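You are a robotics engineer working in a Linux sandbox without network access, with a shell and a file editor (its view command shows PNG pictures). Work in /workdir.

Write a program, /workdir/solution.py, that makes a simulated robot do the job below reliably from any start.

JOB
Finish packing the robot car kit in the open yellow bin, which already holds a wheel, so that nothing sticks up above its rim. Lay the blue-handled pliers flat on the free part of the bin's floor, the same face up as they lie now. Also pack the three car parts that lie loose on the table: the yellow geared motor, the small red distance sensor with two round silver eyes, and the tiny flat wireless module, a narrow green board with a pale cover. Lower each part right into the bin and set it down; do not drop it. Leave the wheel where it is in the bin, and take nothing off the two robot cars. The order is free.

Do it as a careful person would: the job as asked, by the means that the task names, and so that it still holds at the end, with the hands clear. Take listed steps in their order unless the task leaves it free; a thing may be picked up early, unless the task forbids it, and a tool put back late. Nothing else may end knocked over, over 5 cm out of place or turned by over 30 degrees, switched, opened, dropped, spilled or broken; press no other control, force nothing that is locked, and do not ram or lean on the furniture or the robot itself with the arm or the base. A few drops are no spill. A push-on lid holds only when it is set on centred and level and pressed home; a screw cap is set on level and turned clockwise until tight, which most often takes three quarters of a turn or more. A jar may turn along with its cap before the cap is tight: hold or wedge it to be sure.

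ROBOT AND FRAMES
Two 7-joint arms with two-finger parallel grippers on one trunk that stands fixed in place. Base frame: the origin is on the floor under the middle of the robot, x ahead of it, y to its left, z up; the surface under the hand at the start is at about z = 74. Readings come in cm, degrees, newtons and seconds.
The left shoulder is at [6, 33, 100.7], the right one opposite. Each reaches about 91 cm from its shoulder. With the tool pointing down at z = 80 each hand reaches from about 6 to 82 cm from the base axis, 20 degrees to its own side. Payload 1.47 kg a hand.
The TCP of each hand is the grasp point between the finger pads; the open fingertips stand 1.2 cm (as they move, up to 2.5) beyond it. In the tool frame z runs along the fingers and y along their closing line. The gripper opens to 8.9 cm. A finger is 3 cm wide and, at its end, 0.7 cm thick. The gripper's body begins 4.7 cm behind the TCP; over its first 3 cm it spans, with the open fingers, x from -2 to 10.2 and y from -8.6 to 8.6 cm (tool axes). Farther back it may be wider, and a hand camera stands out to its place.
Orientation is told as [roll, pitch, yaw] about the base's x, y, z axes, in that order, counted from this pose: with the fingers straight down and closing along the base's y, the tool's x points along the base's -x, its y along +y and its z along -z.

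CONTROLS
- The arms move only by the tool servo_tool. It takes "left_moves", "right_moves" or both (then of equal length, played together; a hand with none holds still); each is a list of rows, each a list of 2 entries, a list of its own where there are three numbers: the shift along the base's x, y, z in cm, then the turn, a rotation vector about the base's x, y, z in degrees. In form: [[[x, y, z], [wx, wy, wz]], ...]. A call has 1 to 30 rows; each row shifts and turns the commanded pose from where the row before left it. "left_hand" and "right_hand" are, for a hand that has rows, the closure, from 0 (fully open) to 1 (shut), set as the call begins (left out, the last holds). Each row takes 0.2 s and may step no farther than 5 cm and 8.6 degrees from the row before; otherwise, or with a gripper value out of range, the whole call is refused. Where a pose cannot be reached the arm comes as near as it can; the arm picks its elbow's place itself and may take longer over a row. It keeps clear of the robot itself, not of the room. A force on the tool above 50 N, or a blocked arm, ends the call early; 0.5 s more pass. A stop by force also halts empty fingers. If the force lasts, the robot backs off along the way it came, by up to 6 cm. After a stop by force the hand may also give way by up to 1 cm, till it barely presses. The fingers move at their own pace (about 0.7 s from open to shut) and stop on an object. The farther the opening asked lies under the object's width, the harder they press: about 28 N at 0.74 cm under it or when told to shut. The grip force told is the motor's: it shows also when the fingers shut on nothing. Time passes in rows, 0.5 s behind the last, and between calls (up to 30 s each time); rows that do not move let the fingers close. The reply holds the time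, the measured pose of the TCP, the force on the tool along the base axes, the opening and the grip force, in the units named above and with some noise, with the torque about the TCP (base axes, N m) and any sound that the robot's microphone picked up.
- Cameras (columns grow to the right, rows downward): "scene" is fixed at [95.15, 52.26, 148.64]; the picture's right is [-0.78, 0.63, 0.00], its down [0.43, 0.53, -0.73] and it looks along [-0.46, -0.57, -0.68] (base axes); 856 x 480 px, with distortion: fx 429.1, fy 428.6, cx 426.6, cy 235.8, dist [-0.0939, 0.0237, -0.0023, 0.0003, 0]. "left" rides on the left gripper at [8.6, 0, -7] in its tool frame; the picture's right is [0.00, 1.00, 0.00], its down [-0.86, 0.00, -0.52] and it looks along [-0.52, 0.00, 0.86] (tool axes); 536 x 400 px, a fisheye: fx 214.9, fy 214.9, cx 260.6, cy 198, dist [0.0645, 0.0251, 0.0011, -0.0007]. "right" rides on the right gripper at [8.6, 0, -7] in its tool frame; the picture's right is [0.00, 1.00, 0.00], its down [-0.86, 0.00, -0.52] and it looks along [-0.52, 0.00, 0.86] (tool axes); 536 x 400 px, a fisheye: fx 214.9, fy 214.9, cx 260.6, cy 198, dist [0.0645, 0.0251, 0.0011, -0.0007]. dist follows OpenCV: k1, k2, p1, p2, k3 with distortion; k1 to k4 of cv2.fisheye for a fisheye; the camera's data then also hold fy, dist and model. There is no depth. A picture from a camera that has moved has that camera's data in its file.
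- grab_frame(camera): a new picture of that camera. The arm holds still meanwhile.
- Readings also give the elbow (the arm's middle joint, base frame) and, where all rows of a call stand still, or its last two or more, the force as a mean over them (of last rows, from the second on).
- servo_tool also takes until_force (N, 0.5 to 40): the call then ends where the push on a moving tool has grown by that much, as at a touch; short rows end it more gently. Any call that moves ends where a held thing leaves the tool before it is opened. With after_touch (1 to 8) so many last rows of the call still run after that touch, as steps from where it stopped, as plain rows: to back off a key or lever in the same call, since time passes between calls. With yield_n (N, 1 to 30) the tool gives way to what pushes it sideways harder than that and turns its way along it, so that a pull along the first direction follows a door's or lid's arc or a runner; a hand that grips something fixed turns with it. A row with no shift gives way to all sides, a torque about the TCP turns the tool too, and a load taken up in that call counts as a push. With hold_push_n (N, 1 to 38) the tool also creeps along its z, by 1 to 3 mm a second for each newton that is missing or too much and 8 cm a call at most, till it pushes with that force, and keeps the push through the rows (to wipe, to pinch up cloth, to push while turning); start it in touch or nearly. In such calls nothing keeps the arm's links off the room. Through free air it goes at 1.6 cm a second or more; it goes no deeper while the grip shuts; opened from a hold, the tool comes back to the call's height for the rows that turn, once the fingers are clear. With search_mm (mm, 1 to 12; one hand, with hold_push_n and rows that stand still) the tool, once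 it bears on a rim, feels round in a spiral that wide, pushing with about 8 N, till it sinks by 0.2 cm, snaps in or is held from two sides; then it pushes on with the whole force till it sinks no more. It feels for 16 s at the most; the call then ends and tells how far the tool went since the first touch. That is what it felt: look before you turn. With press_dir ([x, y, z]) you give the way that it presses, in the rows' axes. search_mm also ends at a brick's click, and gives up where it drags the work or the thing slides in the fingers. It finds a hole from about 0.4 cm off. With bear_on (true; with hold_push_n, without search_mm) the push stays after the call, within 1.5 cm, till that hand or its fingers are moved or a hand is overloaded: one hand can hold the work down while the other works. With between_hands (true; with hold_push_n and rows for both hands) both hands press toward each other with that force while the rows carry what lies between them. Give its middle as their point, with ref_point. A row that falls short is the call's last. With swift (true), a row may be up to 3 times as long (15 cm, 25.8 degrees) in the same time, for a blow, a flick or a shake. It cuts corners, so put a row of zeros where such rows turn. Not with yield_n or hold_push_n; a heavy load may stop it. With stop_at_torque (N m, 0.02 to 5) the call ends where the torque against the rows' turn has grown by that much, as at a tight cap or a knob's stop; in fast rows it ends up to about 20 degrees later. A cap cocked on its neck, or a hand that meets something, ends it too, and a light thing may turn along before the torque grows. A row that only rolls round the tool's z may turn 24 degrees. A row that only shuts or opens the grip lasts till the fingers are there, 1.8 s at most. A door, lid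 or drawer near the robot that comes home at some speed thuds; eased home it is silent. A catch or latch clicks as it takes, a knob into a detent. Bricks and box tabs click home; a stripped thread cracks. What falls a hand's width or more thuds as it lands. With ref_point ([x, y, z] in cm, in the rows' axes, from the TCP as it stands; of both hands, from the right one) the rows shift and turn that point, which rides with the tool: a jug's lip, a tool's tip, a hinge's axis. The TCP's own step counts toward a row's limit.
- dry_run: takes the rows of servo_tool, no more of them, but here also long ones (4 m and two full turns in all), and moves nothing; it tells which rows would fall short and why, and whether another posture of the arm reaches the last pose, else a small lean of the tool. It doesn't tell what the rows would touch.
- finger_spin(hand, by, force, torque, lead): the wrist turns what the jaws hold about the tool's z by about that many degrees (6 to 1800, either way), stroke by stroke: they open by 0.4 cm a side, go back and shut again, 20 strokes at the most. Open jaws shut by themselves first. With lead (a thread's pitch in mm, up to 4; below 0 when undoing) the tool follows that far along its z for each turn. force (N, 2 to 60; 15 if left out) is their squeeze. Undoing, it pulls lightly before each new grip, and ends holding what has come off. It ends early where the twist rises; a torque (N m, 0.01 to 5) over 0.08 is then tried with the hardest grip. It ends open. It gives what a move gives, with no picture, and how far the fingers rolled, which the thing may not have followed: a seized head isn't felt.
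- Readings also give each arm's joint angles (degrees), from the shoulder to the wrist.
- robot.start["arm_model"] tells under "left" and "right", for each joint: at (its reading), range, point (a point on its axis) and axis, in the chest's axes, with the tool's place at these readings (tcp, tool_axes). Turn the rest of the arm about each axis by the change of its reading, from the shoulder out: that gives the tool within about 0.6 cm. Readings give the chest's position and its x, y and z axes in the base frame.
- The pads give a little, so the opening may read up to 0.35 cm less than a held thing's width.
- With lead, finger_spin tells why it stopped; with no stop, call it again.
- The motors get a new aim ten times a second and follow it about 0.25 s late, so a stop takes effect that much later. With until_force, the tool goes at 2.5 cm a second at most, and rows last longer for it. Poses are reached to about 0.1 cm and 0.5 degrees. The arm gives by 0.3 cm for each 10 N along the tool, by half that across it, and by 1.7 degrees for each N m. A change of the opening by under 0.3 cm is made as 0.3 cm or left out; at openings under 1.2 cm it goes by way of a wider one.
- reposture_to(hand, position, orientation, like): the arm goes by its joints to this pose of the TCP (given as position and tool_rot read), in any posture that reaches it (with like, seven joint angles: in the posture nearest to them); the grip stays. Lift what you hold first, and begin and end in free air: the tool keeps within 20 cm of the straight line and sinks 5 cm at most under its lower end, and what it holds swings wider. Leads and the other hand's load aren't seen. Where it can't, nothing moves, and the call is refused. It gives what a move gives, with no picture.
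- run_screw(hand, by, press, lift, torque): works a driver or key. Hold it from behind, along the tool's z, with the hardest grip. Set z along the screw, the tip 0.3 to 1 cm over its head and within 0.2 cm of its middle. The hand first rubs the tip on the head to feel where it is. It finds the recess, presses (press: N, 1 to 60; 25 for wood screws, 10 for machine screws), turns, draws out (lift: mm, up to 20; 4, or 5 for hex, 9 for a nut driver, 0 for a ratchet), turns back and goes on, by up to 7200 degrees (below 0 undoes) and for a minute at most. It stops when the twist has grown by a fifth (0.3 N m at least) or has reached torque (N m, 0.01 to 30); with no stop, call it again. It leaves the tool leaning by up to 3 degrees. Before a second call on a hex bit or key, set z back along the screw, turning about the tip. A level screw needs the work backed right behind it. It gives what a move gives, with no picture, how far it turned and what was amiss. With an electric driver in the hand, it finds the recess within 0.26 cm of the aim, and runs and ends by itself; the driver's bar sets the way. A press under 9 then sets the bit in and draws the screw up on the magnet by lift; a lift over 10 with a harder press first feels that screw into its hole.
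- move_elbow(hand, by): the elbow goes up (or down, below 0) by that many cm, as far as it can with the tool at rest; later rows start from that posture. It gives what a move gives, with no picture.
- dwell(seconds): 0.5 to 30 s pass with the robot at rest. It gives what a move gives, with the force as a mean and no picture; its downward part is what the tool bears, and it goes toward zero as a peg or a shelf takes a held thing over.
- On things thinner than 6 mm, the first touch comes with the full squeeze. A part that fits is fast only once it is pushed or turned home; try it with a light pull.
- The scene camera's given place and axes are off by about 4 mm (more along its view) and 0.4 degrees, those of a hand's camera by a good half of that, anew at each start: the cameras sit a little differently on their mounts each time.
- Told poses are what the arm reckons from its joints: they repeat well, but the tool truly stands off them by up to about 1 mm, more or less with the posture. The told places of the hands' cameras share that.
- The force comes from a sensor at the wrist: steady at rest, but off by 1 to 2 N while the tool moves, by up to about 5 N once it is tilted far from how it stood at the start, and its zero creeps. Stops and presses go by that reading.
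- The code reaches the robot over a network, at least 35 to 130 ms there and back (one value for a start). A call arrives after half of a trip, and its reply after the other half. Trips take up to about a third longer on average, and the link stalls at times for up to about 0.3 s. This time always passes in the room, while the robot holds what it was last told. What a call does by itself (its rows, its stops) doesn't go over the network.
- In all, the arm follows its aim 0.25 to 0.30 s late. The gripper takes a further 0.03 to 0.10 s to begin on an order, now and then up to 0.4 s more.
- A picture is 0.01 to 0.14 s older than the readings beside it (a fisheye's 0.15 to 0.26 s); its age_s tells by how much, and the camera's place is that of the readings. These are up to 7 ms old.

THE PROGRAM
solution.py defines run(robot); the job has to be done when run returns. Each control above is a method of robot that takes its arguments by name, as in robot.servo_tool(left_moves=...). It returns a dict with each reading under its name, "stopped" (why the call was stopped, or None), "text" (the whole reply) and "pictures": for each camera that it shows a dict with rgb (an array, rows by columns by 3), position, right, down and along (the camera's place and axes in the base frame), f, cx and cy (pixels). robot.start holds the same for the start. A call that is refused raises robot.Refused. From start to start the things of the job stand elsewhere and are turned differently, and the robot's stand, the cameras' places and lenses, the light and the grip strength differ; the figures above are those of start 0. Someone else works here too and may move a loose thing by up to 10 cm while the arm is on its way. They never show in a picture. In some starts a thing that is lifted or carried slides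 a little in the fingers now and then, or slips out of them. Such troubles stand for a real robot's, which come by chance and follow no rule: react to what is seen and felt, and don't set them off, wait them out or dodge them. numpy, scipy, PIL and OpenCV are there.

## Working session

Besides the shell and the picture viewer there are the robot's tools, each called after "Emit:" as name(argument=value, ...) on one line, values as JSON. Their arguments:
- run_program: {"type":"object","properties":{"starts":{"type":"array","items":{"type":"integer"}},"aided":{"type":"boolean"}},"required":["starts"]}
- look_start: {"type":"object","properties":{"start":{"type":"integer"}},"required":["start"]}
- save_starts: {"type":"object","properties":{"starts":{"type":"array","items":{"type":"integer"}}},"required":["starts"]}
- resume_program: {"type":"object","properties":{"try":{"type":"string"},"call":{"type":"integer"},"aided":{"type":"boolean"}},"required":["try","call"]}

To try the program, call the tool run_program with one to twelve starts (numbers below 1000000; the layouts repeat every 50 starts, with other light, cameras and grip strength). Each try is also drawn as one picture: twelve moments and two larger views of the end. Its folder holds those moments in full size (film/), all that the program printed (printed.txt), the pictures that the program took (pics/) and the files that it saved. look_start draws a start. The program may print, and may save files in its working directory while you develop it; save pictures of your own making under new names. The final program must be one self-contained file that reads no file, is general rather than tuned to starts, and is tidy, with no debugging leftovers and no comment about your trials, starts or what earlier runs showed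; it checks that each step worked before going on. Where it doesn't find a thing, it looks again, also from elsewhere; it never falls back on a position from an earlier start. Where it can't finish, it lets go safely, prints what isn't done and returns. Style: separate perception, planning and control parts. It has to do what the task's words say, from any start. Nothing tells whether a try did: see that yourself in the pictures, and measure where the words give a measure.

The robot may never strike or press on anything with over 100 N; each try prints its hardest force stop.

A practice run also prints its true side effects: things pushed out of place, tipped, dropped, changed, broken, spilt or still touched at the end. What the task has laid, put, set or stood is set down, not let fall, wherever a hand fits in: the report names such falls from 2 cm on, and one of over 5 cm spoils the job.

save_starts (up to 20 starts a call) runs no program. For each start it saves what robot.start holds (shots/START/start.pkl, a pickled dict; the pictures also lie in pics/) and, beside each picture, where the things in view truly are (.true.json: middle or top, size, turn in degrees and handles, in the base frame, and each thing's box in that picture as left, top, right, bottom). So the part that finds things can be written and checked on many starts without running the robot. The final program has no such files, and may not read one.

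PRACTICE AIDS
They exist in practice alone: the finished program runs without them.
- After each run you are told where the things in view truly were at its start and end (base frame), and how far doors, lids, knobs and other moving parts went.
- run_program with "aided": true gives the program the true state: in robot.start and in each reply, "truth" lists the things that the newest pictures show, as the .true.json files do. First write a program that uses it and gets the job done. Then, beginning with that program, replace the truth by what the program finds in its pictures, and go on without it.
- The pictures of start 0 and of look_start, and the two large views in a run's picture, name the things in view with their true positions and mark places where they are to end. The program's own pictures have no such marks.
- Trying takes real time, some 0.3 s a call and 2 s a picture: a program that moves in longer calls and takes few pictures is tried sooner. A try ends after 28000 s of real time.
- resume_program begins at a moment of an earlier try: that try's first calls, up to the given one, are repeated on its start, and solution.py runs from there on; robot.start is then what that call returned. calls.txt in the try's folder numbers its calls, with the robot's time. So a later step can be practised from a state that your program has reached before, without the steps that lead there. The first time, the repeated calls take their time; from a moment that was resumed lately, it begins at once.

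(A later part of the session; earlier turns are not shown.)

```bash
cd /workdir && cat src/h_control.py
```

```text
# ======================================================================================================
# Control
# ======================================================================================================

class Setback(Exception):
    """A step did not work out; the hand has to back off and the step be tried afresh."""


class Link:
    """The robot and its newest readings."""

    def __init__(self, robot):
        self.robot = robot
        self.readings = robot.start

    def call(self, control, **arguments):
        try:
            self.readings = getattr(self.robot, control)(**arguments)
        except self.robot.Refused as refusal:
            raise Setback(f"{control} was refused: {refusal}") from refusal
        return self.readings["stopped"]


class Arm:
    """One arm with its gripper and camera."""
    STILL = [[0.0, 0.0, 0.0], [0.0, 0.0, 0.0]]

    def __init__(self, link, name):
        self.link, self.name = link, name
        self.kinematics = Kinematics(link.robot.start, name)
        self.camera = Camera(link.robot.start["pictures"][name], self.pose)
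        self.side = np.sign(self.kinematics.shoulder[1])

    def reading(self, key):
        return np.array(self.link.readings[f"{self.name}_{key}"], float)

    @property
    def pose(self):
        return Pose(self.reading("position"), tool_axes(*self.reading("tool_rot")[::-1]))

    @property
    def joints(self):
        return np.radians(self.reading("joint angles"))

    @property
    def opening(self):
        return float(np.clip(self.reading("grip_width"), 0.0, FULL_OPENING))

    def servo(self, rows, **options):
        for first in range(0, len(rows), 30):
            stopped = self.link.call("servo_tool", **{f"{self.name}_moves": rows[first:first + 30]}, **options)
            if stopped:
                return stopped
        return None

    def follow(self, poses, **options):
        """Go through closely spaced poses; tells why the move was cut short, if it was."""
        rows = [[(b.position - a.position).tolist(), Rotation.from_matrix(b.axes @ a.axes.T).as_rotvec(degrees=True).tolist()]
                for a, b in zip([self.pose] + poses, poses)]
        return self.servo(rows, **options)

    def move(self, pose, spacing=3.5, yaw_change=None, **options):
        """Go straight to a pose and check that the tool got there."""
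        for _ in range(2):
            stopped = self.follow(blend(self.pose, pose, spacing, yaw_change=yaw_change), **options)
            if stopped:
                raise Setback(stopped)
            if alike(self.pose, pose, 0.25, 1.2):
                return
            yaw_change = None
        if not alike(self.pose, pose, 0.5, 2.5):
            raise Setback("the tool did not get to its pose")

    def swing(self, pose):
        """Go to a pose high above the table by the joints, ending with the elbow up."""
        joints = self.kinematics.solve(pose)
        if joints is None:
            raise Setback("a pose is out of reach")
        stopped = self.link.call("reposture_to", hand=self.name, position=pose.position.tolist(),
                                 orientation=tool_angles(pose.axes)[::-1].tolist(), like=np.degrees(joints).tolist())
        if stopped:
            raise Setback(stopped)

    def set_opening(self, opening):
        self.servo([self.STILL] * 2, **{f"{self.name}_hand": float(np.clip(1 - opening / FULL_OPENING, 0, 1))})

    def feel_down(self, depth, force):
        """Creep down until something is touched; tells whether it was."""
        return self.servo([[[0.0, 0.0, -0.08], [0.0, 0.0, 0.0]]] * int(np.ceil(depth / 0.08)), until_force=force) is not None

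    def picture(self):
        self.link.call("dwell", seconds=0.5)
        return self.link.robot.grab_frame(camera=self.name)["pictures"][self.name], self.pose, self.opening

    def look(self):
        return View(self.camera, *self.picture())

    def parking(self):
        return Pose(np.array([28.0, 45.0 * self.side, SAFE_Z + 10]), tool_axes(120 * self.side))


class Job:
    """Packs the things one after another, looking again and retrying wherever a step fails."""
    TRIES = 7
    SEEN = 0.55
    SURE = 0.7

    def __init__(self, robot):
        self.link = Link(robot)
        self.arms = {name: Arm(self.link, name) for name in ("left", "right")}
        self.matchers = {kind: Matcher(kind) for kind in KINDS}
        self.active = None
        self.scene = None
        self.mistakes = {kind: [] for kind in KINDS}

    # ---- moving about ----

    def use(self, name):
        """Give the table to one arm; the other waits at the side."""
        if self.active is not self.arms[name]:
            for arm in self.arms.values():
                if arm.name != name and not alike(arm.pose, arm.parking(), 2.0):
                    self.rise(arm)
                    arm.swing(arm.parking())
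            self.active = self.arms[name]
        return self.active

    def rise(self, arm):
        """Take the hand up to where it can swing freely."""
        points = hand_points(round(arm.opening, 1))
        if lowest(arm.pose, points) < SAFE_Z - 0.6:
            top = self.scene and way_up(arm.kinematics, self.scene.obstacle_field(), arm.pose, points, SAFE_Z)
            arm.move(top or at_height(arm.pose, points, SAFE_Z))

    def picture_from(self, arm, place, tilts):
        """A picture with the camera high above the table, or None where the arm cannot get there."""
        pose = viewpoint(arm.kinematics, arm.camera.mount, np.asarray(place, float), tilts)
        if pose is None:
            return None
        self.use(arm.name)
        self.rise(arm)
        if arm.opening < FULL_OPENING - 0.5:
            arm.set_opening(FULL_OPENING)
        try:
            arm.swing(pose)
        except Setback:
            return None
        return arm.picture()

    def nearest_arm(self, place):
        return min(self.arms.values(), key=lambda arm: np.linalg.norm(place - arm.kinematics.shoulder))

    # ---- finding things ----

    def sweep(self, arm):
        """Pictures of this arm's half of the table."""
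        for x, y in ((42, 37), (63, 37), (84, 37), (84, 12), (63, 12), (42, 12)):
            picture = self.picture_from(arm, [x, y * arm.side, SAFE_Z + 13], (15, 0, 31) if x < 50 else (31, 40))
            if picture is not None:
                yield picture

    def survey(self):
        """Calibrate the cameras, find the bin and the things, and map the free room."""
        first = {name: (self.link.robot.start["pictures"][name], arm.pose, arm.opening) for name, arm in self.arms.items()}
        views = []
        for arm in self.arms.values():
            pictures = [first[arm.name], *self.sweep(arm)]
            arm.camera.calibrate([picture for picture, _, _ in pictures])
            views += [View(arm.camera, *picture) for picture in pictures]
        bin_pose = find_bin(views)
        if bin_pose is None:
            raise Setback("the bin is not to be seen")
        self.scene = Scene(bin_pose, find_wheel(views, bin_pose))
        for kind in KINDS:
            self.spot(kind, views)
        for view in views:
            self.map(view)

    def spot(self, kind, views, near=None):
        """Note the best sighting of a thing on the table in the views; tells whether there is one."""
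        def allowed(place):
            return (not self.scene.in_bin(place) and (near is None or np.linalg.norm(place - near) < 16)
                    and all(np.linalg.norm(place - wrong) > 3.5 for wrong in self.mistakes[kind]))

        found = self.matchers[kind].search(views, allowed)
        if found and found[0].score > self.SEEN:
            self.scene.loose[kind] = found[0]
            return True
        return False

    def map(self, view):
        self.scene.clutter.carve(view, self.scene.loose.values(), self.scene.bin_pose)

    def look_around(self, sighting):
        """Views from above and about a thing, one at a time, that show more of the room around it."""
        place = sighting.pose.position
        arm = self.nearest_arm(place)
        axes = turn(bearing(place - arm.kinematics.shoulder))
        for offset in ((0, 0), (6, 9), (6, -9), (-10, 8), (-10, -8), (12, 0)):
            picture = self.picture_from(arm, (place + axes @ [*offset, 0]) * [1, 1, 0] + UP * (SAFE_Z + 11), (31, 45, 15, 0))
            if picture is not None:
                view = View(arm.camera, *picture)
                self.map(view)
                yield view

    def search(self, kind):
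        """Look for a thing that is not where it was thought to be."""
        for arm in sorted(self.arms.values(), key=lambda arm: arm is not self.active):
            views = [View(arm.camera, *picture) for picture in self.sweep(arm)]
            if self.spot(kind, views) and self.scene.loose[kind].score > self.SURE:
                return
        if kind not in self.scene.loose:
            raise Setback("it is not to be seen")

    def measure_bin(self, view):
        pose, share = fit_bin([view], [self.scene.bin_pose], (1.0, 0.2))
        if share < 0.6:
            raise Setback("the bin is not where it was")
        self.scene.bin_pose = pose

    # ---- handling one thing ----

    def plan(self, kind, shunned):
        """Plan a pick, looking at the thing's surroundings from more sides while they seem tight."""
        chains = {name: arm.kinematics for name, arm in self.arms.items()}
        views = self.look_around(self.scene.loose[kind])
        while True:
            plan = plan_pick(self.scene, self.scene.loose[kind], chains, self.active.name, shunned)
            if plan is not None and plan.strain < 1.2 and plan.target is not None:
                return plan
            if not list(itertools.islice(views, 3)):
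                break
        if plan is None:
            raise Setback("there is no room for the hand at it")
        return plan

    def close_in(self, arm, plan):
        """Bring the hand to the stand-off and return the thing's pose as seen from there."""
        grasp, kind = plan.grasp, plan.grasp.kind
        expected = self.scene.loose[kind].pose
        self.rise(arm)
        arm.swing(plan.entry)
        arm.set_opening(grasp.opening)
        arm.move(grasp.approach(expected)[0])
        view = arm.look()
        del self.scene.loose[kind]
        if not self.spot(kind, [view], expected.position):
            raise Setback("it is no longer there")
        self.map(view)
        thing = self.scene.loose[kind].pose
        if not alike(thing, expected, 1.5, 15.0):
            raise Setback("it lies otherwise than thought")
        if grasp_room(grasp, thing, self.scene.obstacle_field(kind)) < 0.1:
            raise Setback("the hand has no room there")
        return thing

    def pinch(self, arm, grasp, thing):
        """Go down until the fingertips touch the surface, then close on the thing and lift it a little."""
        poses = grasp.approach(thing)
        try:
            arm.move(poses[0])
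            arm.move(poses[-2], 0.5, until_force=5.0)
            touched = arm.feel_down(LAST_DESCENT + 0.5, 2.5)
            if not touched or arm.pose.position[2] > poses[-1].position[2] + 0.3:
                raise Setback("the fingertips did not meet the surface where it should be")
            growth = (tip_reach(grasp.site.width) - tip_reach(grasp.opening)) * -poses[-1].axes[2, 2]
            arm.servo([[[0.0, 0.0, 0.1 + max(growth, 0.0)], [0.0, 0.0, 0.0]]])
            arm.set_opening(0.0)
            if abs(arm.opening - grasp.site.width) > 0.55:
                raise Setback(f"the fingers closed to {arm.opening:.1f} cm")
        except Setback:
            arm.set_opening(max(grasp.opening, arm.opening + RELEASE_PLAY))
            arm.move(poses[-2])
            arm.move(poses[0])
            raise
        held = arm.pose.inverse() @ poses[-1] @ grasp.held(thing)
        del self.scene.loose[grasp.kind]
        arm.move(poses[-2], 0.5)
        arm.move(poses[0], 2.0)
        return held.shifted([0, -held.apply(grasp.site.point)[1], 0])

    def carry(self, arm, points, goal):
        """Take the load to the goal on the lowest way that is clear."""
        obstacles = self.scene.obstacle_field()
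        for height in steps(lowest(goal, points), SAFE_Z, 3.5):
            start = way_up(arm.kinematics, obstacles, arm.pose, points, height)
            end = way_up(arm.kinematics, obstacles, goal, points, height)
            if start is None or end is None:
                continue
            yaw_change = yaw_between(arm.kinematics, arm.pose, arm.joints, end)
            if clearance(obstacles, blend(start, end, 2.0, yaw_change=yaw_change), points) > 1.5:
                arm.move(start, 3.0)
                arm.move(end, 3.0, yaw_change)
                arm.move(goal, 3.0)
                return
        raise Setback("there is no clear way to carry it")

    def lower(self, arm, pose, reach=0.6):
        """Lower the load until it bears on something; tells how far above the given pose that was."""
        arm.move(pose.shifted(UP * 0.8), 0.5, until_force=6.0)
        if not arm.feel_down(0.8 + reach, 3.0):
            raise Setback("it found nothing to rest on")
        return arm.pose.position[2] - pose.position[2]

    def stow(self, arm, plan, held, up):
        """Carry the held thing into the bin, set it down and take the hand out."""
        kind, width = plan.grasp.kind, arm.opening
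        points = load_points(kind, held, width)
        self.carry(arm, points, over_bin(self.scene.bin_pose @ plan.target, points))
        self.measure_bin(arm.look())
        options = FloorPlan(self.scene, kind).options(held, width, up, plan.level)
        options = [option for option in options if alike(option[1], plan.target, 20.0, 25.0)]
        _, target = first_reachable(arm.kinematics, self.scene.obstacle_field(), self.scene.bin_pose, options, points)
        pose = self.scene.bin_pose @ (target or plan.target)
        arm.move(over_bin(pose, points))
        early = self.lower(arm, pose, plan.level + 0.2)
        print("early", early)
        self.scene.packed[kind] = self.scene.bin_pose.inverse() @ arm.pose @ held
        arm.set_opening(width + RELEASE_PLAY)
        arm.move(over_bin(arm.pose, hand_points(round(arm.opening, 1))), 2.0)

    def bring_out(self, arm, plan, held):
        """Move the held thing to an open place near by, where it can be taken in a better way."""
        kind, width = plan.grasp.kind, arm.opening
        points = load_points(kind, held, width)
        pose = open_place(self.scene, arm.kinematics, arm.pose, held, points)
        if pose is None:
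            raise Setback("there is no open place for it")
        self.carry(arm, points, pose.shifted(UP * 4.0))
        self.lower(arm, pose)
        self.scene.loose[kind] = Sighting(kind, arm.pose @ held, 1.0)
        arm.set_opening(min(width + 2.0, FULL_OPENING))
        arm.move(arm.pose.shifted(UP * 0.5 - arm.pose.axes[:, 2] * STAND_OFF), 2.0)

    def pack(self, kind):
        shunned = []
        for _ in range(self.TRIES):
            try:
                if kind not in self.scene.loose:
                    self.search(kind)
                plan = self.plan(kind, shunned)
                arm = self.use(plan.hand)
                thing = self.close_in(arm, plan)
                held = self.pinch(arm, plan.grasp, thing)
                if plan.target is None:
                    self.bring_out(arm, plan, held)
                else:
                    self.stow(arm, plan, held, upward_axis(thing))
                    return
            except Setback as setback:
                print(f"{kind.name}: {setback}")

    def run(self):
        self.survey()
        for kind in KINDS:
            self.pack(kind)
        self.rise(self.active)
        self.active.swing(self.active.parking())


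def run(robot):
    Job(robot).run()
```

```bash
cd /workdir && cat src/a_head.py src/b_geometry.py src/bb_things.py src/c_view.py
```

```text
"""Pack the pliers, the geared motor, the distance sensor and the wireless module into the yellow bin.

Parts: geometry (hand, arm, things, bin), perception (hand cameras only), planning (grasps, set-downs,
viewpoints) and control (moves and the job itself). Lengths are in cm, angles in degrees, forces in N.
"""
import functools
import heapq
import itertools
from dataclasses import dataclass, field, replace

import cv2
import numpy as np
from scipy import ndimage
from scipy.optimize import minimize
from scipy.spatial.transform import Rotation

# ======================================================================================================
# Geometry
# ======================================================================================================

TABLE_Z = 74.0
FULL_OPENING = 8.9
FINGERS_DOWN = np.diag([-1.0, 1.0, -1.0])
UP = np.array([0.0, 0.0, 1.0])


def turn(yaw=0.0, pitch=0.0, roll=0.0):
    return Rotation.from_euler("ZYX", [yaw, pitch, roll], degrees=True).as_matrix()


def tool_axes(yaw, tilt=0.0, lean=0.0):
    """Tool axes as columns. Tilt raises the camera's side, lean turns about the fingers' width."""
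    return turn(yaw, tilt, lean) @ FINGERS_DOWN


def tool_angles(axes):
    """Yaw, tilt and lean of the tool."""
    return Rotation.from_matrix(axes @ FINGERS_DOWN).as_euler("ZYX", degrees=True)


def wrap(angle):
    return (angle + 180.0) % 360.0 - 180.0


def bearing(vector):
    return float(np.degrees(np.arctan2(vector[1], vector[0])))


def heading(angle):
    return turn(angle)[:, 0]


def steps(low, high, spacing):
    return np.linspace(low, high, int(np.ceil(abs(high - low) / spacing - 1e-6)) + 1)


def lattice(*axes):
    return np.stack(np.meshgrid(*axes, indexing="ij"), -1).reshape(-1, len(axes)).astype(float)


def segment(a, b, spacing):
    a, b = np.asarray(a, float), np.asarray(b, float)
    return np.linspace(a, b, len(steps(0, np.linalg.norm(b - a), spacing)))


def polyline(corners, spacing):
    return np.vstack([segment(a, b, spacing) for a, b in zip(corners[:-1], corners[1:])])


def box_surface(x, y, z, spacing):
    points = lattice(*(steps(*span, spacing) for span in (x, y, z)))
    low, high = points.min(0), points.max(0)
    return points[(np.isclose(points, low) | np.isclose(points, high)).any(1)]


@dataclass
class Pose:
    """A place and axes (as columns) in the frame of whatever holds it."""
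    position: np.ndarray
    axes: np.ndarray

    def apply(self, points):
        return np.asarray(points, float) @ self.axes.T + self.position

    def inverse(self):
        return Pose(-self.position @ self.axes, self.axes.T)

    def shifted(self, shift):
        return Pose(self.position + np.asarray(shift, float), self.axes)

    def __matmul__(self, other):
        return Pose(self.apply(other.position), self.axes @ other.axes)


def flat_pose(x, y, yaw, z=TABLE_Z):
    return Pose(np.array([x, y, z], float), turn(yaw))


def tip_reach(opening):
    """How far the fingertips stand beyond the TCP; the linkage pushes them out as they close."""
    return np.sqrt(5.5 ** 2 - (opening / 2 - 0.9) ** 2) - 3.0


def finger_parts(opening):
    """Point sets of the tips, shanks and links of both fingers, in the tool frame."""
    tip, inner = tip_reach(opening), opening / 2
    knuckle = np.array([0.0, 5.3 + 0.42 * opening, -3.6 - 0.25 * opening])
    link = polyline([[0, inner + 0.2, tip - 4], [0, inner + 1.5, tip - 3.3], knuckle,
                     [0, 5.0, knuckle[2] - 2.3]], 0.7)
    parts = [box_surface((-1.5, 1.5), (inner, inner + 0.7), (tip - 1.0, tip), 0.75),
             box_surface((-1.5, 1.5), (inner, inner + 1.0), (tip - 4.0, tip - 1.0), 1.0),
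             np.vstack([link + [side, 0, 0] for side in (-0.6, 0.6)])]
    return parts + [part * [1, -1, 1] for part in parts]


def body_points():
    """Surface points of the gripper's body, its camera and the wrist flange, in the tool frame."""
    parts = [box_surface((-5.7, -3.3), (-1.6, 1.6), (-11.6, -8.0), 1.2),
             lattice(steps(-2, 3, 1.7), steps(-4, 4, 1.6), [-4.6]),
             segment([3.6, 0, -11.3], [8, 0, -8.4], 0.6)]
    for z in steps(-4.6, -15.1, 1.0):
        share = (-4.6 - z) / 10.5
        back, front = -2 - 1.7 * share, 3 + 0.7 * share
        half, cut = 5.25 - 0.55 * share ** 2, 0.8 + 1.7 * share
        side = polyline([[back, 0, z], [back, half - cut, z], [back + cut, half, z], [front - cut, half, z],
                         [front, half - cut, z], [front, 0, z]], 1.3)
        parts += [side, side * [1, -1, 1]]
    for y in (-1.3, 0.0, 1.3):
        parts.append(polyline([[7.4, y, -7.5], [9.6, y, -6.3], [10.9, y, -8.3], [8.9, y, -9.5], [7.4, y, -7.5]], 1.0))
    circle = np.array([heading(angle) for angle in range(0, 360, 20)])
    parts += [circle * 4.6 + [0, 0, z] for z in steps(-16.5, -28.5, 1.5)]
    return np.unique(np.vstack(parts).round(2), axis=0)


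BODY_POINTS = body_points()


@functools.lru_cache(maxsize=None)
def hand_points(opening):
    return np.vstack(finger_parts(opening) + [BODY_POINTS])


class Kinematics:
    """One arm's chain, built from the robot's own model."""

    def __init__(self, start, hand):
        model = start["arm_model"][hand]
        chest = Pose(np.array(start["chest position"]), np.array(start["chest axes"]).T)
        self.at = np.radians(model["at"])
        self.low, self.high = np.radians(model["range"]).T + [[0.06], [-0.06]]
        self.high[3] = min(self.high[3], np.radians(170))
        self.points = chest.apply(model["point"])
        self.axes = np.array(model["axis"]) @ chest.axes.T
        self.axes /= np.linalg.norm(self.axes, axis=1, keepdims=True)
        self.tool = chest @ Pose(np.array(model["tcp"]),
                                 Rotation.from_matrix(np.array(model["tool_axes"]).T).as_matrix())
        self.shoulder = self.points[0]

    def forward(self, joints):
        """The tool's pose, and a point on and the direction of each joint's axis."""
        rotation, shift = np.eye(3), np.zeros(3)
        points, axes = np.zeros((7, 3)), np.zeros((7, 3))
        for i, step in enumerate(Rotation.from_rotvec(self.axes * (joints - self.at)[:, None]).as_matrix()):
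            points[i], axes[i] = rotation @ self.points[i] + shift, rotation @ self.axes[i]
            rotation = rotation @ step
            shift = points[i] - rotation @ self.points[i]
        return Pose(shift, rotation) @ self.tool, points, axes

    def solve(self, pose):
        """Elbow-up joint angles (radians) for the pose, or None where it is out of reach."""
        azimuth = bearing(pose.position - 28 * pose.axes[:, 2] - self.shoulder)
        joints = np.array([np.radians(azimuth) * self.axes[0, 2], 0.3, 0.0, 1.6, 0.0, 1.2, 0.0])
        tool, _, axes = self.forward(joints)
        joints[6] = np.radians(wrap(tool_angles(pose.axes)[0] - tool_angles(tool.axes)[0])) * np.sign(axes[6, 2])
        for _ in range(40):
            joints = np.clip(joints, self.low, self.high)
            tool, points, axes = self.forward(joints)
            error = np.r_[pose.position - tool.position,
                          20 * Rotation.from_matrix(pose.axes @ tool.axes.T).as_rotvec()]
            if np.linalg.norm(error) < 0.05:
                return joints
            jacobian = np.vstack([np.cross(axes, tool.position - points).T, 20 * axes.T])
            jacobian[:, 2] = 0.0
            step = np.linalg.solve(jacobian.T @ jacobian + 0.5 * np.eye(7), jacobian.T @ error)
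            joints = joints + step * min(1.0, 0.4 / np.abs(step).max())
        return None


@dataclass
class Block:
    colour: str
    pose: Pose
    half: np.ndarray

    def distance(self, points):
        """Signed distance of points from the block."""
        beyond = np.abs(self.pose.inverse().apply(points)) - self.half
        return np.linalg.norm(np.maximum(beyond, 0), axis=-1) + np.minimum(beyond.max(-1), 0)


def block(colour, x, y, z):
    spans = np.array([x, y, z], float)
    return Block(colour, Pose(spans.mean(1), np.eye(3)), np.ptp(spans, axis=1) / 2)


def bar(colour, a, b, width, height):
    """A block lying along the level line from a to b."""
    a, b = np.array(a, float), np.array(b, float)
    return Block(colour, Pose(np.r_[(a + b) / 2, 0.0], turn(bearing(b - a))),
                 np.array([np.linalg.norm(b - a), width, height]) / 2)


@dataclass
class Site:
    """A place to pinch a thing, in its own frame: the line to close along and the width met there."""
    point: tuple
    across: tuple
    width: float
    cost: float = 0.0
    round: bool = False


@dataclass(eq=False)
class Kind:
    """A thing to pack: coloured blocks about its middle, with x along its length."""
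    name: str
    blocks: list
    key_colour: str
    key_points: list
    key_area: tuple
    rolls: tuple
    sites: list
    grain: float

    @functools.lru_cache(maxsize=None)
    def points(self, spacing=0.6):
        return np.vstack([part.pose.apply(box_surface(*np.c_[-part.half, part.half], spacing)) for part in self.blocks])

    def distance(self, points):
        return np.min([part.distance(points) for part in self.blocks], axis=0)

    def resting(self, x, y, yaw, roll, floor=TABLE_Z):
        """Its pose when it lies on a level surface, rolled about its length."""
        axes = turn(yaw, 0, roll)
        return Pose(np.array([x, y, floor - (self.points(20.0) @ axes[2]).min()]), axes)


PLIERS = Kind(
    "pliers",
    [part for side in (1, -1) for part in (
        bar("blue", (-8.5, 2.0 * side), (-2.6, 2.0 * side), 1.25, 1.3),
        bar("blue", (-2.6, 2.0 * side), (1.5, 1.4 * side), 1.3, 1.3),
        bar("metal", (1.5, 1.35 * side), (3.8, 0.5 * side), 0.8, 0.9))]
    + [block("metal", (3.5, 6.2), (-1.15, 1.15), (-0.8, 0.5)), block("metal", (6.2, 8.6), (-0.65, 0.65), (-0.4, 0.4))],
    "blue", [(-3.5, 1.9, 0), (-3.5, -1.9, 0), (-3.5, 0, 0)], (4.0, 45.0), (0,),
    [Site((along, 1.92 * side, 0), (0.1 * side, 1, 0), 1.44, cost, True)
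     for side in (1, -1) for along, cost in ((-2.0, 0.0), (-3.2, 0.4))], 0.25)
MOTOR = Kind(
    "geared motor",
    [block("yellow", (-0.4, 3.15), (-0.92, 0.92), (-1.1, 1.1)), block("yellow", (-1.55, -0.4), (-0.9, 0.9), (-0.9, 0.9)),
     block("metal", (-2.6, -1.55), (-0.75, 0.75), (-0.9, 0.9)), block("dark", (-3.1, -2.6), (-0.75, 0.75), (-0.85, 0.85))],
    "yellow", [(0.8, 0, 0)], (4.0, 22.0), (0,),
    [Site((along, 0, 0), (0, 1, 0), 1.83, cost) for along, cost in ((0.5, 0.0), (1.8, 0.5), (-0.6, 0.6))]
    + [Site((0, 0, 0), (1, 0, 0), 6.35, 1.5)], 0.15)
SENSOR = Kind(
    "distance sensor",
    [block("red", (-2.25, 2.25), (0.45, 0.65), (-1.05, 1.05))]
    + [block("metal", (middle - 0.72, middle + 0.72), (-0.8, 0.45), (-0.7, 0.7)) for middle in (-1.0, 1.0)],
    "red", [(0, 0.55, 0)], (0.3, 14.0), (17, 90, -90),
    [Site((0, 0, 0), (0, 1, 0), 1.6), Site((0, 0, 0), (0, 0, 1), 2.1), Site((0, 0.2, 0), (1, 0, 0), 4.5, 0.5)], 0.12)
MODULE = Kind(
    "wireless module",
    [block("dark", (-1.9, -0.8), (-0.78, 0.78), (-0.25, 0.0)), block("white", (-0.8, 1.1), (-0.8, 0.8), (-0.25, 0.2)),
     block("green", (1.1, 1.87), (-0.78, 0.78), (-0.25, -0.05))],
    "green", [(1.5, 0, 0)], (0.2, 3.5), (0,),
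    [Site((along, 0, 0), (0, 1, 0), 1.6, cost) for along, cost in ((0.0, 0.0), (-1.0, 0.6), (1.0, 0.6))]
    + [Site((0, 0, 0), (1, 0, 0), 3.8, 0.8)], 0.12)
KINDS = (PLIERS, MOTOR, SENSOR, MODULE)

# The bin, in a frame on the table under its middle; its low front faces -y.
RIM_HEIGHT = 12.3
FLOOR_HEIGHT = 0.4
BIN_EDGES = np.array([
    [(7.47, -11.74, 12.3), (7.47, 11.65, 12.3)], [(0, 11.65, 12.3), (7.47, 11.65, 12.3)],
    [(7.11, -11.01, 0), (7.11, 11.14, 0)], [(0, 11.14, 0), (7.11, 11.14, 0)], [(0, -11.01, 0), (7.11, -11.01, 0)],
    [(7.11, 11.14, 0), (7.47, 11.65, 12.3)], [(7.11, -11.01, 0), (7.47, -11.74, 12.3)],
    [(0, -11.75, 6.36), (6.5, -11.75, 6.36)], [(6.5, -11.75, 6.36), (6.5, -11.74, 12.3)]])
BIN_EDGES = np.vstack([BIN_EDGES, BIN_EDGES * [-1, 1, 1]])
BIN_WALLS = [block("yellow", *spans) for spans in (
    ((6.85, 7.5), (-11.7, 11.7), (-1, 12.5)), ((-7.5, -6.85), (-11.7, 11.7), (-1, 12.5)),
    ((-7, 7), (11.0, 11.7), (-1, 12.5)), ((-7, 7), (9.3, 11.1), (9.5, 11.3)), ((-7, 7), (-11.7, -10.9), (-1, 6.8)),
    ((6.3, 7.2), (-11.7, -11.0), (-1, 12.5)), ((-7.2, -6.3), (-11.7, -11.0), (-1, 12.5)))]
WHEEL_RADIUS = 3.3
WHEEL_HEIGHT = 2.9

# ======================================================================================================
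# Perception
# ======================================================================================================

def sample(image, pixels):
    """Bilinear values of an image at any array of pixel places."""
    flat = np.ascontiguousarray(pixels, np.float32).reshape(-1, 2)
    count = len(flat)
    grid = np.zeros((-(-count // 1024) * 1024, 2), np.float32)
    grid[:count] = flat
    values = cv2.remap(image, grid.reshape(-1, 1024, 2), None, cv2.INTER_LINEAR, borderMode=cv2.BORDER_CONSTANT)
    return values.reshape((-1,) + image.shape[2:])[:count].reshape(pixels.shape[:-1] + image.shape[2:])


class Camera:
    """A hand's fisheye camera: its lens and its mount in the tool frame."""

    def __init__(self, picture, tool):
        self.focal = np.array([picture["f"], picture["fy"]])
        self.centre = np.array([picture["cx"], picture["cy"]])
        self.lens = np.array(picture["dist"], float)
        self.mount = tool.inverse() @ self.told_pose(picture)
        height, width = picture["rgb"].shape[:2]
        self.size = (height, width)
        across = (np.stack(np.meshgrid(np.arange(width), np.arange(height)), -1) - self.centre) / self.focal
        bent = np.linalg.norm(across, axis=-1) + 1e-9
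        table = np.linspace(0, 1.6, 400)
        angle = np.interp(bent, self.bend(table), table)
        self.rays = np.dstack([across * (np.sin(angle) / bent)[..., None], np.cos(angle)])
        self.usable = (bent < 1.2) & (across[..., 1] < 0.57)

    @staticmethod
    def told_pose(picture):
        return Pose(np.array(picture["position"], float),
                    np.array([picture["right"], picture["down"], picture["along"]], float).T)

    def bend(self, angle):
        return angle * np.polyval(np.r_[self.lens[::-1], 1.0], angle * angle)

    def pixels(self, local):
        """Pixel places of points given in the camera's frame."""
        radius = np.hypot(local[..., 0], local[..., 1]) + 1e-9
        scale = self.bend(np.minimum(np.arctan2(radius, local[..., 2]), 1.6)) / radius
        return local[..., :2] * scale[..., None] * self.focal + self.centre

    def tool_pixels(self, points, offset=0.0):
        return self.pixels(self.mount.inverse().apply(points) - offset)

    def calibrate(self, pictures):
        """Find how far the camera sits off its told place, from the outline of the open fingertips."""
        brightest = np.max([picture["rgb"] for picture in pictures], axis=0).mean(2).astype(np.float32)
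        bright = cv2.GaussianBlur(np.minimum(brightest, np.percentile(brightest[self.usable], 15)), (0, 0), 0.8)
        tip, inner = tip_reach(FULL_OPENING), FULL_OPENING / 2
        edges = [([1.5, inner + 0.2, tip], [1.5, inner + 0.6, tip]),
                 ([-1.2, inner, tip - 0.1], [1.0, inner, tip - 0.1]),
                 ([-1.5, inner, tip - 2.4], [-1.5, inner, tip - 0.6])]
        points, normals = [], []
        for side, (a, b) in itertools.product((1, -1), edges):
            line = np.linspace(a, b, 8) * [1, side, 1]
            run = np.gradient(self.tool_pixels(line), axis=0)
            points.append(line)
            normals.append(side * run[:, ::-1] * [1, -1] / np.linalg.norm(run, axis=1, keepdims=True))
        points, normals = np.vstack(points), np.vstack(normals)

        def contrast(offsets, reach):
            pixels = self.tool_pixels(points, offsets[..., None, :])
            return (sample(bright, pixels + reach * normals) - sample(bright, pixels - reach * normals)).mean(-1)

        offset = np.zeros(3)
        for span, reach in ((0.8, 2.0), (0.16, 1.2), (0.04, 1.2)):
            offsets = offset + lattice(*[np.linspace(-span, span, 17)] * 3)
            offset = offsets[np.argmax(contrast(offsets, reach))]
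        self.mount = self.mount.shifted(self.mount.axes @ offset)


class View:
    """One picture with its camera's pose, its colours relative to the table's and its bare-table mask."""

    def __init__(self, camera, picture, tool, opening):
        self.camera = camera
        self.tool = tool
        self.pose = Pose(tool.apply(camera.mount.position), camera.told_pose(picture).axes)
        self.rays = (camera.rays @ self.pose.axes.T).astype(np.float32)
        self.visible = camera.usable & ~self.finger_mask(opening)
        logs = np.log(cv2.GaussianBlur(picture["rgb"].astype(np.float32), (0, 0), 0.6) + 10.0)
        light = logs @ np.float32([0.3, 0.5, 0.2])
        colour = np.dstack([light, logs[..., 0] - logs[..., 1], logs[..., 2] - logs[..., 1]])
        slope = np.hypot(*np.gradient(cv2.GaussianBlur(light, (0, 0), 0.9)))
        table = self.table_pixels(colour, slope)
        self.colour = colour - np.median(colour[table], axis=0)
        self.bare = self.bare_table(slope, table)
        self.layers = np.dstack([self.colour, self.visible * (1 + self.bare)]).astype(np.float32)

    def finger_mask(self, opening):
        mask = np.zeros(self.camera.size, np.uint8)
        for part in finger_parts(opening):
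            cv2.fillConvexPoly(mask, cv2.convexHull(self.camera.tool_pixels(part).round().astype(np.int32)), 1)
        return cv2.dilate(mask, np.ones((3, 3), np.uint8)) > 0

    def table_pixels(self, colour, slope):
        """The bright, smooth and nearly grey pixels below the horizon: mostly the table's top."""
        grey = self.visible & (self.rays[..., 2] < -0.3) & (np.abs(colour[..., 1:]).max(2) < 0.3)
        if grey.sum() < 500:
            return self.visible
        lit = grey & (colour[..., 0] > np.percentile(colour[grey][:, 0], 90) - 0.35)
        return lit & (slope <= np.percentile(slope[lit], 80))

    def bare_table(self, slope, table):
        """Large grey regions without edges or lines; soft shadows count as table."""
        light = self.colour[..., 0]
        tint = np.abs(cv2.GaussianBlur(self.colour, (0, 0), 1.2)[..., 1:]).max(2)
        detail = np.abs(cv2.GaussianBlur(light, (0, 0), 0.8) - cv2.GaussianBlur(light, (0, 0), 1.6))
        smooth = detail < max(0.008, 5.0 * np.median(detail[table])) * (1 - np.minimum(light, 0))
        plain = self.visible & smooth & (slope < 0.045) & (tint < 0.08) & (light > -1.2)
        plain = cv2.morphologyEx(plain.astype(np.uint8), cv2.MORPH_OPEN, np.ones((3, 3), np.uint8))
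        count, labels, stats, _ = cv2.connectedComponentsWithStats(plain, connectivity=4)
        area = stats[:, cv2.CC_STAT_AREA]
        level = np.bincount(labels.ravel(), light.ravel(), count) / np.maximum(area, 1)
        keep = (area > 500) & (level > -0.6)
        keep[0] = False
        return keep[labels]

    def pixels(self, points):
        return self.camera.pixels((points - self.pose.position) @ self.pose.axes)

    def ground(self, mask, height=0.0):
        """Where the rays of the masked pixels meet the level that high above the table."""
        rays = self.rays[mask]
        length = (TABLE_Z + height - self.pose.position[2]) / np.minimum(rays[:, 2], -1e-3)
        return self.pose.position + rays * length[:, None]
```

```bash
cd /workdir && cat src/d_match.py src/e_bin.py src/f_space.py
```

```text
def ramp(value, low, high):
    return np.clip((value - low) / (high - low), 0.0, 1.0)


def likeness(name, colour):
    """How well colours (light, red minus green, blue minus green; logs, relative to the ground) fit a name."""
    light, red, blue = colour[..., 0], colour[..., 1], colour[..., 2]
    if name == "blue":
        return ramp(blue - red, 0.12, 0.55) * ramp(blue, 0.05, 0.2)
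    if name == "yellow":
        return ramp(-blue, 0.3, 1.1) * ramp(red, 0.6, 0.4)
    if name == "red":
        return ramp(red, 0.08, 0.45) * ramp(blue, -0.45, -0.2)
    if name == "green":
        return ramp(-red, 0.04, 0.35) * ramp(blue, 0.05, -0.08) * ramp(light, 0.0, -0.3)
    grey = ramp(np.maximum(np.abs(red), np.abs(blue)), 0.45, 0.12)
    if name == "dark":
        return ramp(light, -0.1, -0.7) * (0.3 + 0.7 * grey)
    if name == "metal":
        return grey
    if name == "white":
        return grey * ramp(light, -0.2, 0.2)
    return grey * ramp(light, -0.6, -0.1)


@dataclass
class Sighting:
    kind: Kind
    pose: Pose
    score: float


class Matcher:
    """Finds one kind of thing by laying its outline, as each camera would see it, over the pictures."""

    def __init__(self, kind):
        self.kind = kind
        self.outlines = {}

    def outline(self, direction):
        """The points seen along a direction in the thing's frame, by colour, with a rim and a halo around them."""
        key = tuple(np.round(6 * direction / np.linalg.norm(direction)).astype(int))
        if key not in self.outlines:
            self.outlines[key] = self.cast(np.array(key) / np.linalg.norm(key) + [1e-4, 2e-4, 3e-4])
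        return self.outlines[key]

    def cast(self, direction):
        kind = self.kind
        first = np.array([1.0, 0, 0]) - direction * direction[0]
        first /= np.linalg.norm(first)
        plane = np.array([first, np.cross(direction, first)])
        spans = np.abs(kind.points(20.0) @ plane.T).max(0) + 1.8
        across = [steps(-span, span, kind.grain) for span in spans]
        origins = lattice(*across) @ plane
        depths = []
        for part in kind.blocks:
            start, run = part.pose.inverse().apply(origins), direction @ part.pose.axes
            ends = np.array([(-part.half - start) / run, (part.half - start) / run])
            enter, leave = ends.min(0).max(1), ends.max(0).min(1)
            depths.append(np.where(enter < leave, enter, np.inf))
        depth, colours = np.min(depths, axis=0), np.array([part.colour for part in kind.blocks])[np.argmin(depths, axis=0)]
        hit = np.isfinite(depth)
        apart = ndimage.distance_transform_edt(~hit.reshape(len(across[0]), -1)).ravel() * kind.grain
        surface = origins + np.where(hit, depth, 0)[:, None] * direction
        groups = {"rim": surface[~hit & (apart < 3.1 * kind.grain)], "halo": surface[apart > 1.3][apart[apart > 1.3] < 1.7][::3]}
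        groups.update({name: surface[hit & (colours == name)] for name in sorted(set(colours[hit]))})
        return {name: points for name, points in groups.items() if len(points) > 3}

    def scores(self, view, poses, on_table=True, thinning=1):
        """The fit (0 to 1) of nearly alike poses in one view, and the share of the thing that is in sight."""
        groups = self.outline((poses[0].position - view.pose.position) @ poses[0].axes)
        groups = {name: points[::thinning if len(points) > 12 * thinning else 1] for name, points in groups.items()}
        points = np.vstack(list(groups.values())) @ np.array([pose.axes.T for pose in poses])
        values = sample(view.layers, view.pixels(points + np.array([pose.position for pose in poses])[:, None]))
        ends = np.cumsum([len(group) for group in groups.values()])
        parts = dict(zip(groups, np.split(values, ends[:-1], axis=1)))
        weight = (parts["rim"][..., 3] > 0.99) * (likeness("metal", parts["rim"]) + 0.01) + 1e-6
        ground = (parts["rim"][..., 0] * weight).sum(1) / weight.sum(1)
        total = np.zeros(len(poses)) if self.kind.key_colour in groups else np.full(len(poses), -3.0)
        count = 0.0
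        for name, part in parts.items():
            colour = part[..., :3] - np.outer(ground, [1, 0, 0])[:, None]
            seen, bare = part[..., 3] > 0.99, np.maximum(part[..., 3] - 1, 0)
            if name == "halo":
                fit = 0.12 + 0.88 * bare if on_table else 1 - likeness(self.kind.key_colour, colour)
            elif name == "rim":
                fit = (1 - likeness(self.kind.key_colour, colour)) * (likeness("pale", colour) if on_table else 1)
            else:
                fit = likeness(name, colour) * (1 - 0.9 * bare)
            power = {"rim": 2.0, "halo": 0.7, "metal": 0.7}.get(name, 1.0)
            total += power * np.log(((fit * seen).sum(1) + 0.3) / (seen.sum(1) + 1.0))
            count += power
        return np.exp(total / count), (values[:, ends[1]:, 3] > 0.99).mean(1)

    def seeds(self, view):
        """Where on the table patches of the thing's own colour and about its size are seen."""
        kind = self.kind
        mask = (likeness(kind.key_colour, view.colour) > 0.45) & view.visible & (view.rays[..., 2] < -0.3)
        count, labels, stats, _ = cv2.connectedComponentsWithStats(mask.astype(np.uint8))
        if count < 2:
            return []
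        places = view.ground(mask, -kind.points(20.0)[:, 2].min())
        sizes = stats[1:, cv2.CC_STAT_AREA]
        middles = np.array([np.bincount(labels[mask], axis)[1:] for axis in places.T]).T / sizes[:, None]
        ranges = np.linalg.norm(middles - view.pose.position, axis=1)
        areas = sizes * (ranges / view.camera.focal[0]) ** 2
        return middles[(areas > kind.key_area[0]) & (areas < kind.key_area[1]) & (ranges < 48) & (sizes > 5)]

    def guess(self, view, seed, floor):
        """The best coarse pose in each way of lying that puts the thing's own colour on the seed."""
        kind = self.kind
        shifts = lattice(*[np.array([-2.5, 0, 2.5]) * kind.grain] * 2, [0])
        found = []
        for roll in kind.rolls:
            level = kind.resting(0, 0, 0, roll, floor)
            best = (0.0, None)
            for yaw in range(0, 360, 10 if kind is PLIERS else 20):
                axes = turn(yaw) @ level.axes
                poses = [Pose((seed - axes @ key + shift) * [1, 1, 0] + level.position, axes)
                         for key in kind.key_points for shift in shifts]
                scores, seen = self.scores(view, poses, floor == TABLE_Z, thinning=5)
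                scores = scores * (seen > 0.4)
                if scores.max() > best[0]:
                    best = (scores.max(), poses[int(np.argmax(scores))])
            found.append(Sighting(kind, best[1], best[0]))
        return found

    def joint_scores(self, views, poses, on_table=True):
        return np.mean([self.scores(view, poses, on_table)[0] for view in views], axis=0)

    def best_views(self, views, pose, on_table=True):
        """The two views that bear a pose out best, among those that have it in sight."""
        rated = []
        for view in views:
            if np.linalg.norm(view.pose.position - pose.position) < 50:
                (score,), (seen,) = self.scores(view, [pose], on_table, thinning=2)
                if seen > 0.55:
                    rated.append((score * (0.7 + 0.3 * seen), view))
        return [view for _, view in sorted(rated, key=lambda item: -item[0])[:2]]

    def refine(self, views, pose, on_table=True):
        """Shift and turn a pose on its level until it fits the views best."""
        moves = lattice([0, -1, 1], [0, -1, 1], [0, -1, 1])
        swing = np.degrees(1.5 / self.kind.points(20.0)[:, 0].max())
        for step in (0.3, 0.15, 0.07, 0.03):
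            for _ in range(6):
                poses = [Pose(pose.position + [x, y, 0], turn(swing * yaw) @ pose.axes) for x, y, yaw in moves * step]
                scores = self.joint_scores(views, poses, on_table)
                pose = poses[int(np.argmax(scores))]
                if np.argmax(scores) == 0:
                    break
        return Sighting(self.kind, pose, float(scores.max()))

    def search(self, views, allowed, floor=TABLE_Z):
        """Sightings at allowed places, best first."""
        on_table = floor == TABLE_Z
        guesses = [guess for view in views for seed in self.seeds(view) if allowed(seed)
                   for guess in self.guess(view, seed, floor) if guess.score > 0.3]
        found, tried = [], []
        for guess in sorted(guesses, key=lambda item: -item.score):
            if len(tried) >= 12 or any(alike(guess.pose, other) for other in tried):
                continue
            tried.append(guess.pose)
            chosen = self.best_views(views, guess.pose, on_table)
            if chosen:
                found.append(self.refine(chosen, guess.pose, on_table))
        return sorted(found, key=lambda item: -item.score)


def alike(a, b, distance=0.8, angle=25.0):
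    return (np.linalg.norm(a.position - b.position) < distance
            and np.degrees(Rotation.from_matrix(a.axes @ b.axes.T).magnitude()) < angle)


def yellow_outline(view):
    """Rays along the outline of the largest yellow patch, where neither the hand nor the frame cuts it."""
    light, red, blue = np.moveaxis(view.colour, -1, 0)
    yellow = np.exp(light - 0.3 * red - 0.2 * blue) * ((np.exp(red) + 1) / 2 - np.exp(blue))
    mask = view.visible & (blue < -0.3) & (red > -0.05) & (red < 0.4)
    mask &= yellow > 0.45 * cv2.dilate(yellow, np.ones((5, 5), np.uint8))
    mask = cv2.morphologyEx(mask.astype(np.uint8), cv2.MORPH_CLOSE, np.ones((5, 5), np.uint8))
    contours = [contour[:, 0] for contour in cv2.findContours(mask, cv2.RETR_EXTERNAL, cv2.CHAIN_APPROX_NONE)[0]
                if cv2.contourArea(contour) > 1500]
    if not contours:
        return np.zeros((0, 3))
    columns, rows = np.vstack(contours)[::4].T
    inner = cv2.erode(view.visible.astype(np.uint8), np.ones((7, 7), np.uint8), borderValue=0) > 0
    return view.rays[rows, columns][inner[rows, columns]]


def edge_gaps(pose, origins, rays, edges):
    """How far each ray passes from the nearest edge of the bin."""
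    starts, rays = pose.inverse().apply(origins)[:, None] - edges[:, 0], (rays @ pose.axes)[:, None]
    runs = edges[:, 1] - edges[:, 0]
    starts = starts - (starts * rays).sum(-1, keepdims=True) * rays
    runs = runs - (runs * rays).sum(-1, keepdims=True) * rays
    share = np.clip((starts * runs).sum(-1) / ((runs * runs).sum(-1) + 1e-9), 0, 1)
    return np.linalg.norm(starts - share[..., None] * runs, axis=-1).min(1)


def fit_bin(views, guesses, scales):
    """The bin's pose whose edges best follow the yellow outlines, and the share of them that it explains."""
    outlines = [yellow_outline(view) for view in views]
    rays = np.vstack(outlines)
    origins = np.vstack([np.tile(view.pose.position, (len(part), 1)) for view, part in zip(views, outlines)])
    if len(rays) < 30:
        return None, 0.0

    def gaps(values, thinning=1):
        return edge_gaps(flat_pose(*values[:2], 5 * values[2]), origins[::thinning], rays[::thinning], BIN_EDGES)

    def settle(values, scale, thinning):
        simplex = values + np.vstack([np.zeros(3), scale * np.eye(3)])
        return minimize(lambda trial: np.log1p((gaps(trial, thinning) / scale) ** 2).mean(), values, method="Nelder-Mead",
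                        options={"initial_simplex": simplex, "xatol": 0.05 * scale, "fatol": 1.0})

    results = []
    for guess in guesses:
        values = np.r_[guess.position[:2], bearing(guess.axes[:, 0]) / 5]
        for scale in scales:
            result = settle(values, scale, 1 + len(rays) // 400)
            values = result.x
        results.append(result)
    values = settle(min(results, key=lambda item: item.fun).x, scales[-1], 1).x
    return flat_pose(*values[:2], 5 * values[2]), float((gaps(values) < 0.4).mean())


def find_bin(views):
    """The bin's pose from several views, or None."""
    places = np.vstack([view.ground((likeness("yellow", view.colour) > 0.6) & view.visible, 6.0) for view in views])
    if len(places) < 2000:
        return None
    middle = np.median(places, axis=0)
    guesses = [flat_pose(middle[0], middle[1], yaw) for yaw in range(0, 360, 45)]
    pose, share = fit_bin(views, guesses, (3.0, 1.0, 0.25))
    return pose if share > 0.5 else None


def find_wheel(views, bin_pose):
    """The middle of the dark tyre in the bin, in the bin's frame."""
    middles = lattice(steps(-3.75, 3.75, 0.25), steps(-8, 8, 0.25), [WHEEL_HEIGHT])
    tyre = np.array([heading(angle) for angle in range(0, 360, 20)]) * (WHEEL_RADIUS - 0.3)
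    points = bin_pose.apply(middles[:, None] + tyre)
    votes = np.zeros(len(middles))
    for view in views:
        if np.linalg.norm((view.pose.position - bin_pose.position)[:2]) < 25:
            values = sample(view.layers, view.pixels(points))
            votes += (ramp(values[..., 0], -0.7, -1.2) * ramp(values[..., 2], -0.8, -0.4) * (values[..., 3] > 0.99)).mean(1)
    return middles[np.argmax(votes), :2]


class Field:
    """Distances to the nearest obstacle on a grid; outside the grid the nearest cell counts."""

    def __init__(self, origin, cell, values):
        self.origin, self.cell, self.values = np.asarray(origin, float), cell, values.astype(np.float32)

    def __call__(self, points):
        places = ((points - self.origin) / self.cell).reshape(-1, 3).T
        return ndimage.map_coordinates(self.values, places, order=1, mode="nearest").reshape(points.shape[:-1])


class Clutter:
    """The room that other things may take up: all that no camera has looked through onto the bare table."""
    CELL = 0.5
    LOW = np.array([10.25, -62.25, TABLE_Z + 0.25])
    HIGH = np.array([115.25, 62.25, TABLE_Z + 31.25])
    TALLEST = 21.0
    OVERHANG = 14.0

    def __init__(self):
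        self.axes = [steps(low, high, self.CELL) for low, high in zip(self.LOW, self.HIGH)]
        self.solid = np.ones([len(axis) for axis in self.axes], bool)
        self.solid[:, :, self.axes[2] > TABLE_Z + self.TALLEST] = False
        self.table = np.zeros(self.solid.shape[:2], bool)
        self.cached = None

    def carve(self, view, sightings, bin_pose):
        """Clear what a view shows to be empty. The bin and the things to pack are kept apart, as models."""
        empty = view.bare.astype(np.uint8)
        for sighting in sightings:
            patch = np.zeros_like(empty)
            outline = view.pixels(sighting.pose.apply(sighting.kind.points(20.0)))
            cv2.fillConvexPoly(patch, cv2.convexHull(outline.round().astype(np.int32)), 1)
            empty |= cv2.dilate(patch, cv2.getStructuringElement(cv2.MORPH_ELLIPSE, (15, 15)))
        yellow = cv2.dilate((likeness("yellow", view.colour) > 0.4).astype(np.uint8), np.ones((9, 9), np.uint8))
        cells = np.argwhere(self.solid)
        points = (self.LOW + cells * self.CELL).astype(np.float32)
        offsets = points - view.pose.position
        ranges = np.linalg.norm(offsets, axis=1)
        near = (ranges < 60) & (offsets[:, 2] < -0.3 * ranges)
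        cells, points, offsets, ranges = cells[near], points[near], offsets[near], ranges[near]
        if not len(cells):
            return
        pixels = view.pixels(points)
        needed = np.maximum(0.2 * view.camera.focal[0] / ranges, 1.0)

        def inside(mask):
            return sample(cv2.distanceTransform(mask * view.visible, cv2.DIST_L2, 3), pixels) > needed

        free = inside(empty)
        self.table[tuple(cells[free & (cells[:, 2] == 0), :2].T)] = True
        rim_level = points + offsets * ((TABLE_Z + RIM_HEIGHT / 2 - points[:, 2]) / offsets[:, 2])[:, None]
        towards_bin = (np.abs(bin_pose.inverse().apply(rim_level)[:, :2]) < [14, 18]).all(1)
        free |= towards_bin & (points[:, 2] > TABLE_Z + RIM_HEIGHT) & inside(empty | yellow)
        self.solid[tuple(cells[free].T)] = False
        self.cached = None

    def obstacles(self, bin_pose):
        """Solid cells that hang together with something standing on the table."""
        columns = lattice(self.axes[0], self.axes[1], [TABLE_Z])
        local = np.abs(bin_pose.inverse().apply(columns)[:, :2]).reshape(self.table.shape + (2,))
        under_bin = (local < [10.5, 14.7]).all(2)
        top = np.zeros(self.table.shape, np.uint8)
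        cv2.fillConvexPoly(top, cv2.convexHull(np.argwhere(self.table)[:, ::-1].astype(np.int32)), 1)
        standing = self.solid[:, :, 0] & (cv2.erode(top, np.ones((13, 13), np.uint8)) > 0) & ~under_bin
        apart = ndimage.distance_transform_edt(~standing) * self.CELL
        overhang = np.minimum(self.OVERHANG, 2.0 + 3.0 * (self.axes[2] - TABLE_Z))
        solid = self.solid & (apart[..., None] < overhang) & ~under_bin[..., None]
        roots = solid & (self.axes[2] < TABLE_Z + self.CELL)
        return ndimage.binary_dilation(roots, np.ones((3, 3, 3)), int(self.TALLEST / self.CELL), solid)

    def distances(self, bin_pose):
        if self.cached is None:
            self.cached = ndimage.distance_transform_edt(~self.obstacles(bin_pose)).astype(np.float32) * self.CELL
        return self.cached


@dataclass
class Scene:
    """All that is known of the table. The wheel and the packed things are kept in the bin's frame."""
    bin_pose: Pose
    wheel: np.ndarray
    clutter: Clutter = field(default_factory=Clutter)
    loose: dict = field(default_factory=dict)
    packed: dict = field(default_factory=dict)

    def in_bin(self, point):
        return bool((np.abs(self.bin_pose.inverse().apply(point)[:2]) < [7.3, 11.5]).all())

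    def prisms(self, places, without=None):
        """For the bin's walls and all it holds: the level distance from places in its frame, and the height."""
        found = [(np.linalg.norm(places[..., :2] - self.wheel, axis=-1) - WHEEL_RADIUS, WHEEL_HEIGHT)]
        parts = list(BIN_WALLS)
        for kind, pose in self.packed.items():
            parts += [replace(part, pose=pose @ part.pose) for part in kind.blocks if kind is not without]
        for part in parts:
            corners = part.pose.apply(lattice(*np.c_[-part.half, part.half]))
            axes = turn(bearing(part.pose.axes[:, 0]))
            footprint = Block(part.colour, Pose(part.pose.position, axes),
                              np.r_[np.abs((corners - part.pose.position) @ axes).max(0)[:2], 1e3])
            found.append((footprint.distance(places), corners[:, 2].max()))
        return found

    def obstacle_field(self, without=None):
        """Distances from the clutter, the bin and the loose things other than the given one."""
        clutter = self.clutter
        values = clutter.distances(self.bin_pose).copy()
        places = lattice(clutter.axes[0], clutter.axes[1], [TABLE_Z]).reshape(values.shape[:2] + (3,))
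        near = np.linalg.norm(places - self.bin_pose.position, axis=-1) < 30
        prisms = self.prisms(self.bin_pose.inverse().apply(places[near]), without)
        values[near] = np.minimum(values[near], prism_distances(prisms, clutter.axes[2] - TABLE_Z))
        for kind, sighting in self.loose.items():
            if kind is not without:
                near = np.linalg.norm(places - sighting.pose.position, axis=-1) < 18
                points = places[near][:, None] + np.outer(clutter.axes[2] - TABLE_Z, UP)
                values[near] = np.minimum(values[near], kind.distance(sighting.pose.inverse().apply(points)))
        return Field(clutter.LOW, clutter.CELL, values)


def prism_distances(prisms, heights):
    """Distances from upright prisms, for each of their places and each of the heights."""
    result = np.inf
    for apart, top in prisms:
        above = (heights - top).astype(np.float32)
        apart = apart[..., None].astype(np.float32)
        distance = np.hypot(np.maximum(apart, 0), np.maximum(above, 0)) + np.minimum(np.maximum(apart, above), 0)
        result = np.minimum(result, distance)
    return result
```

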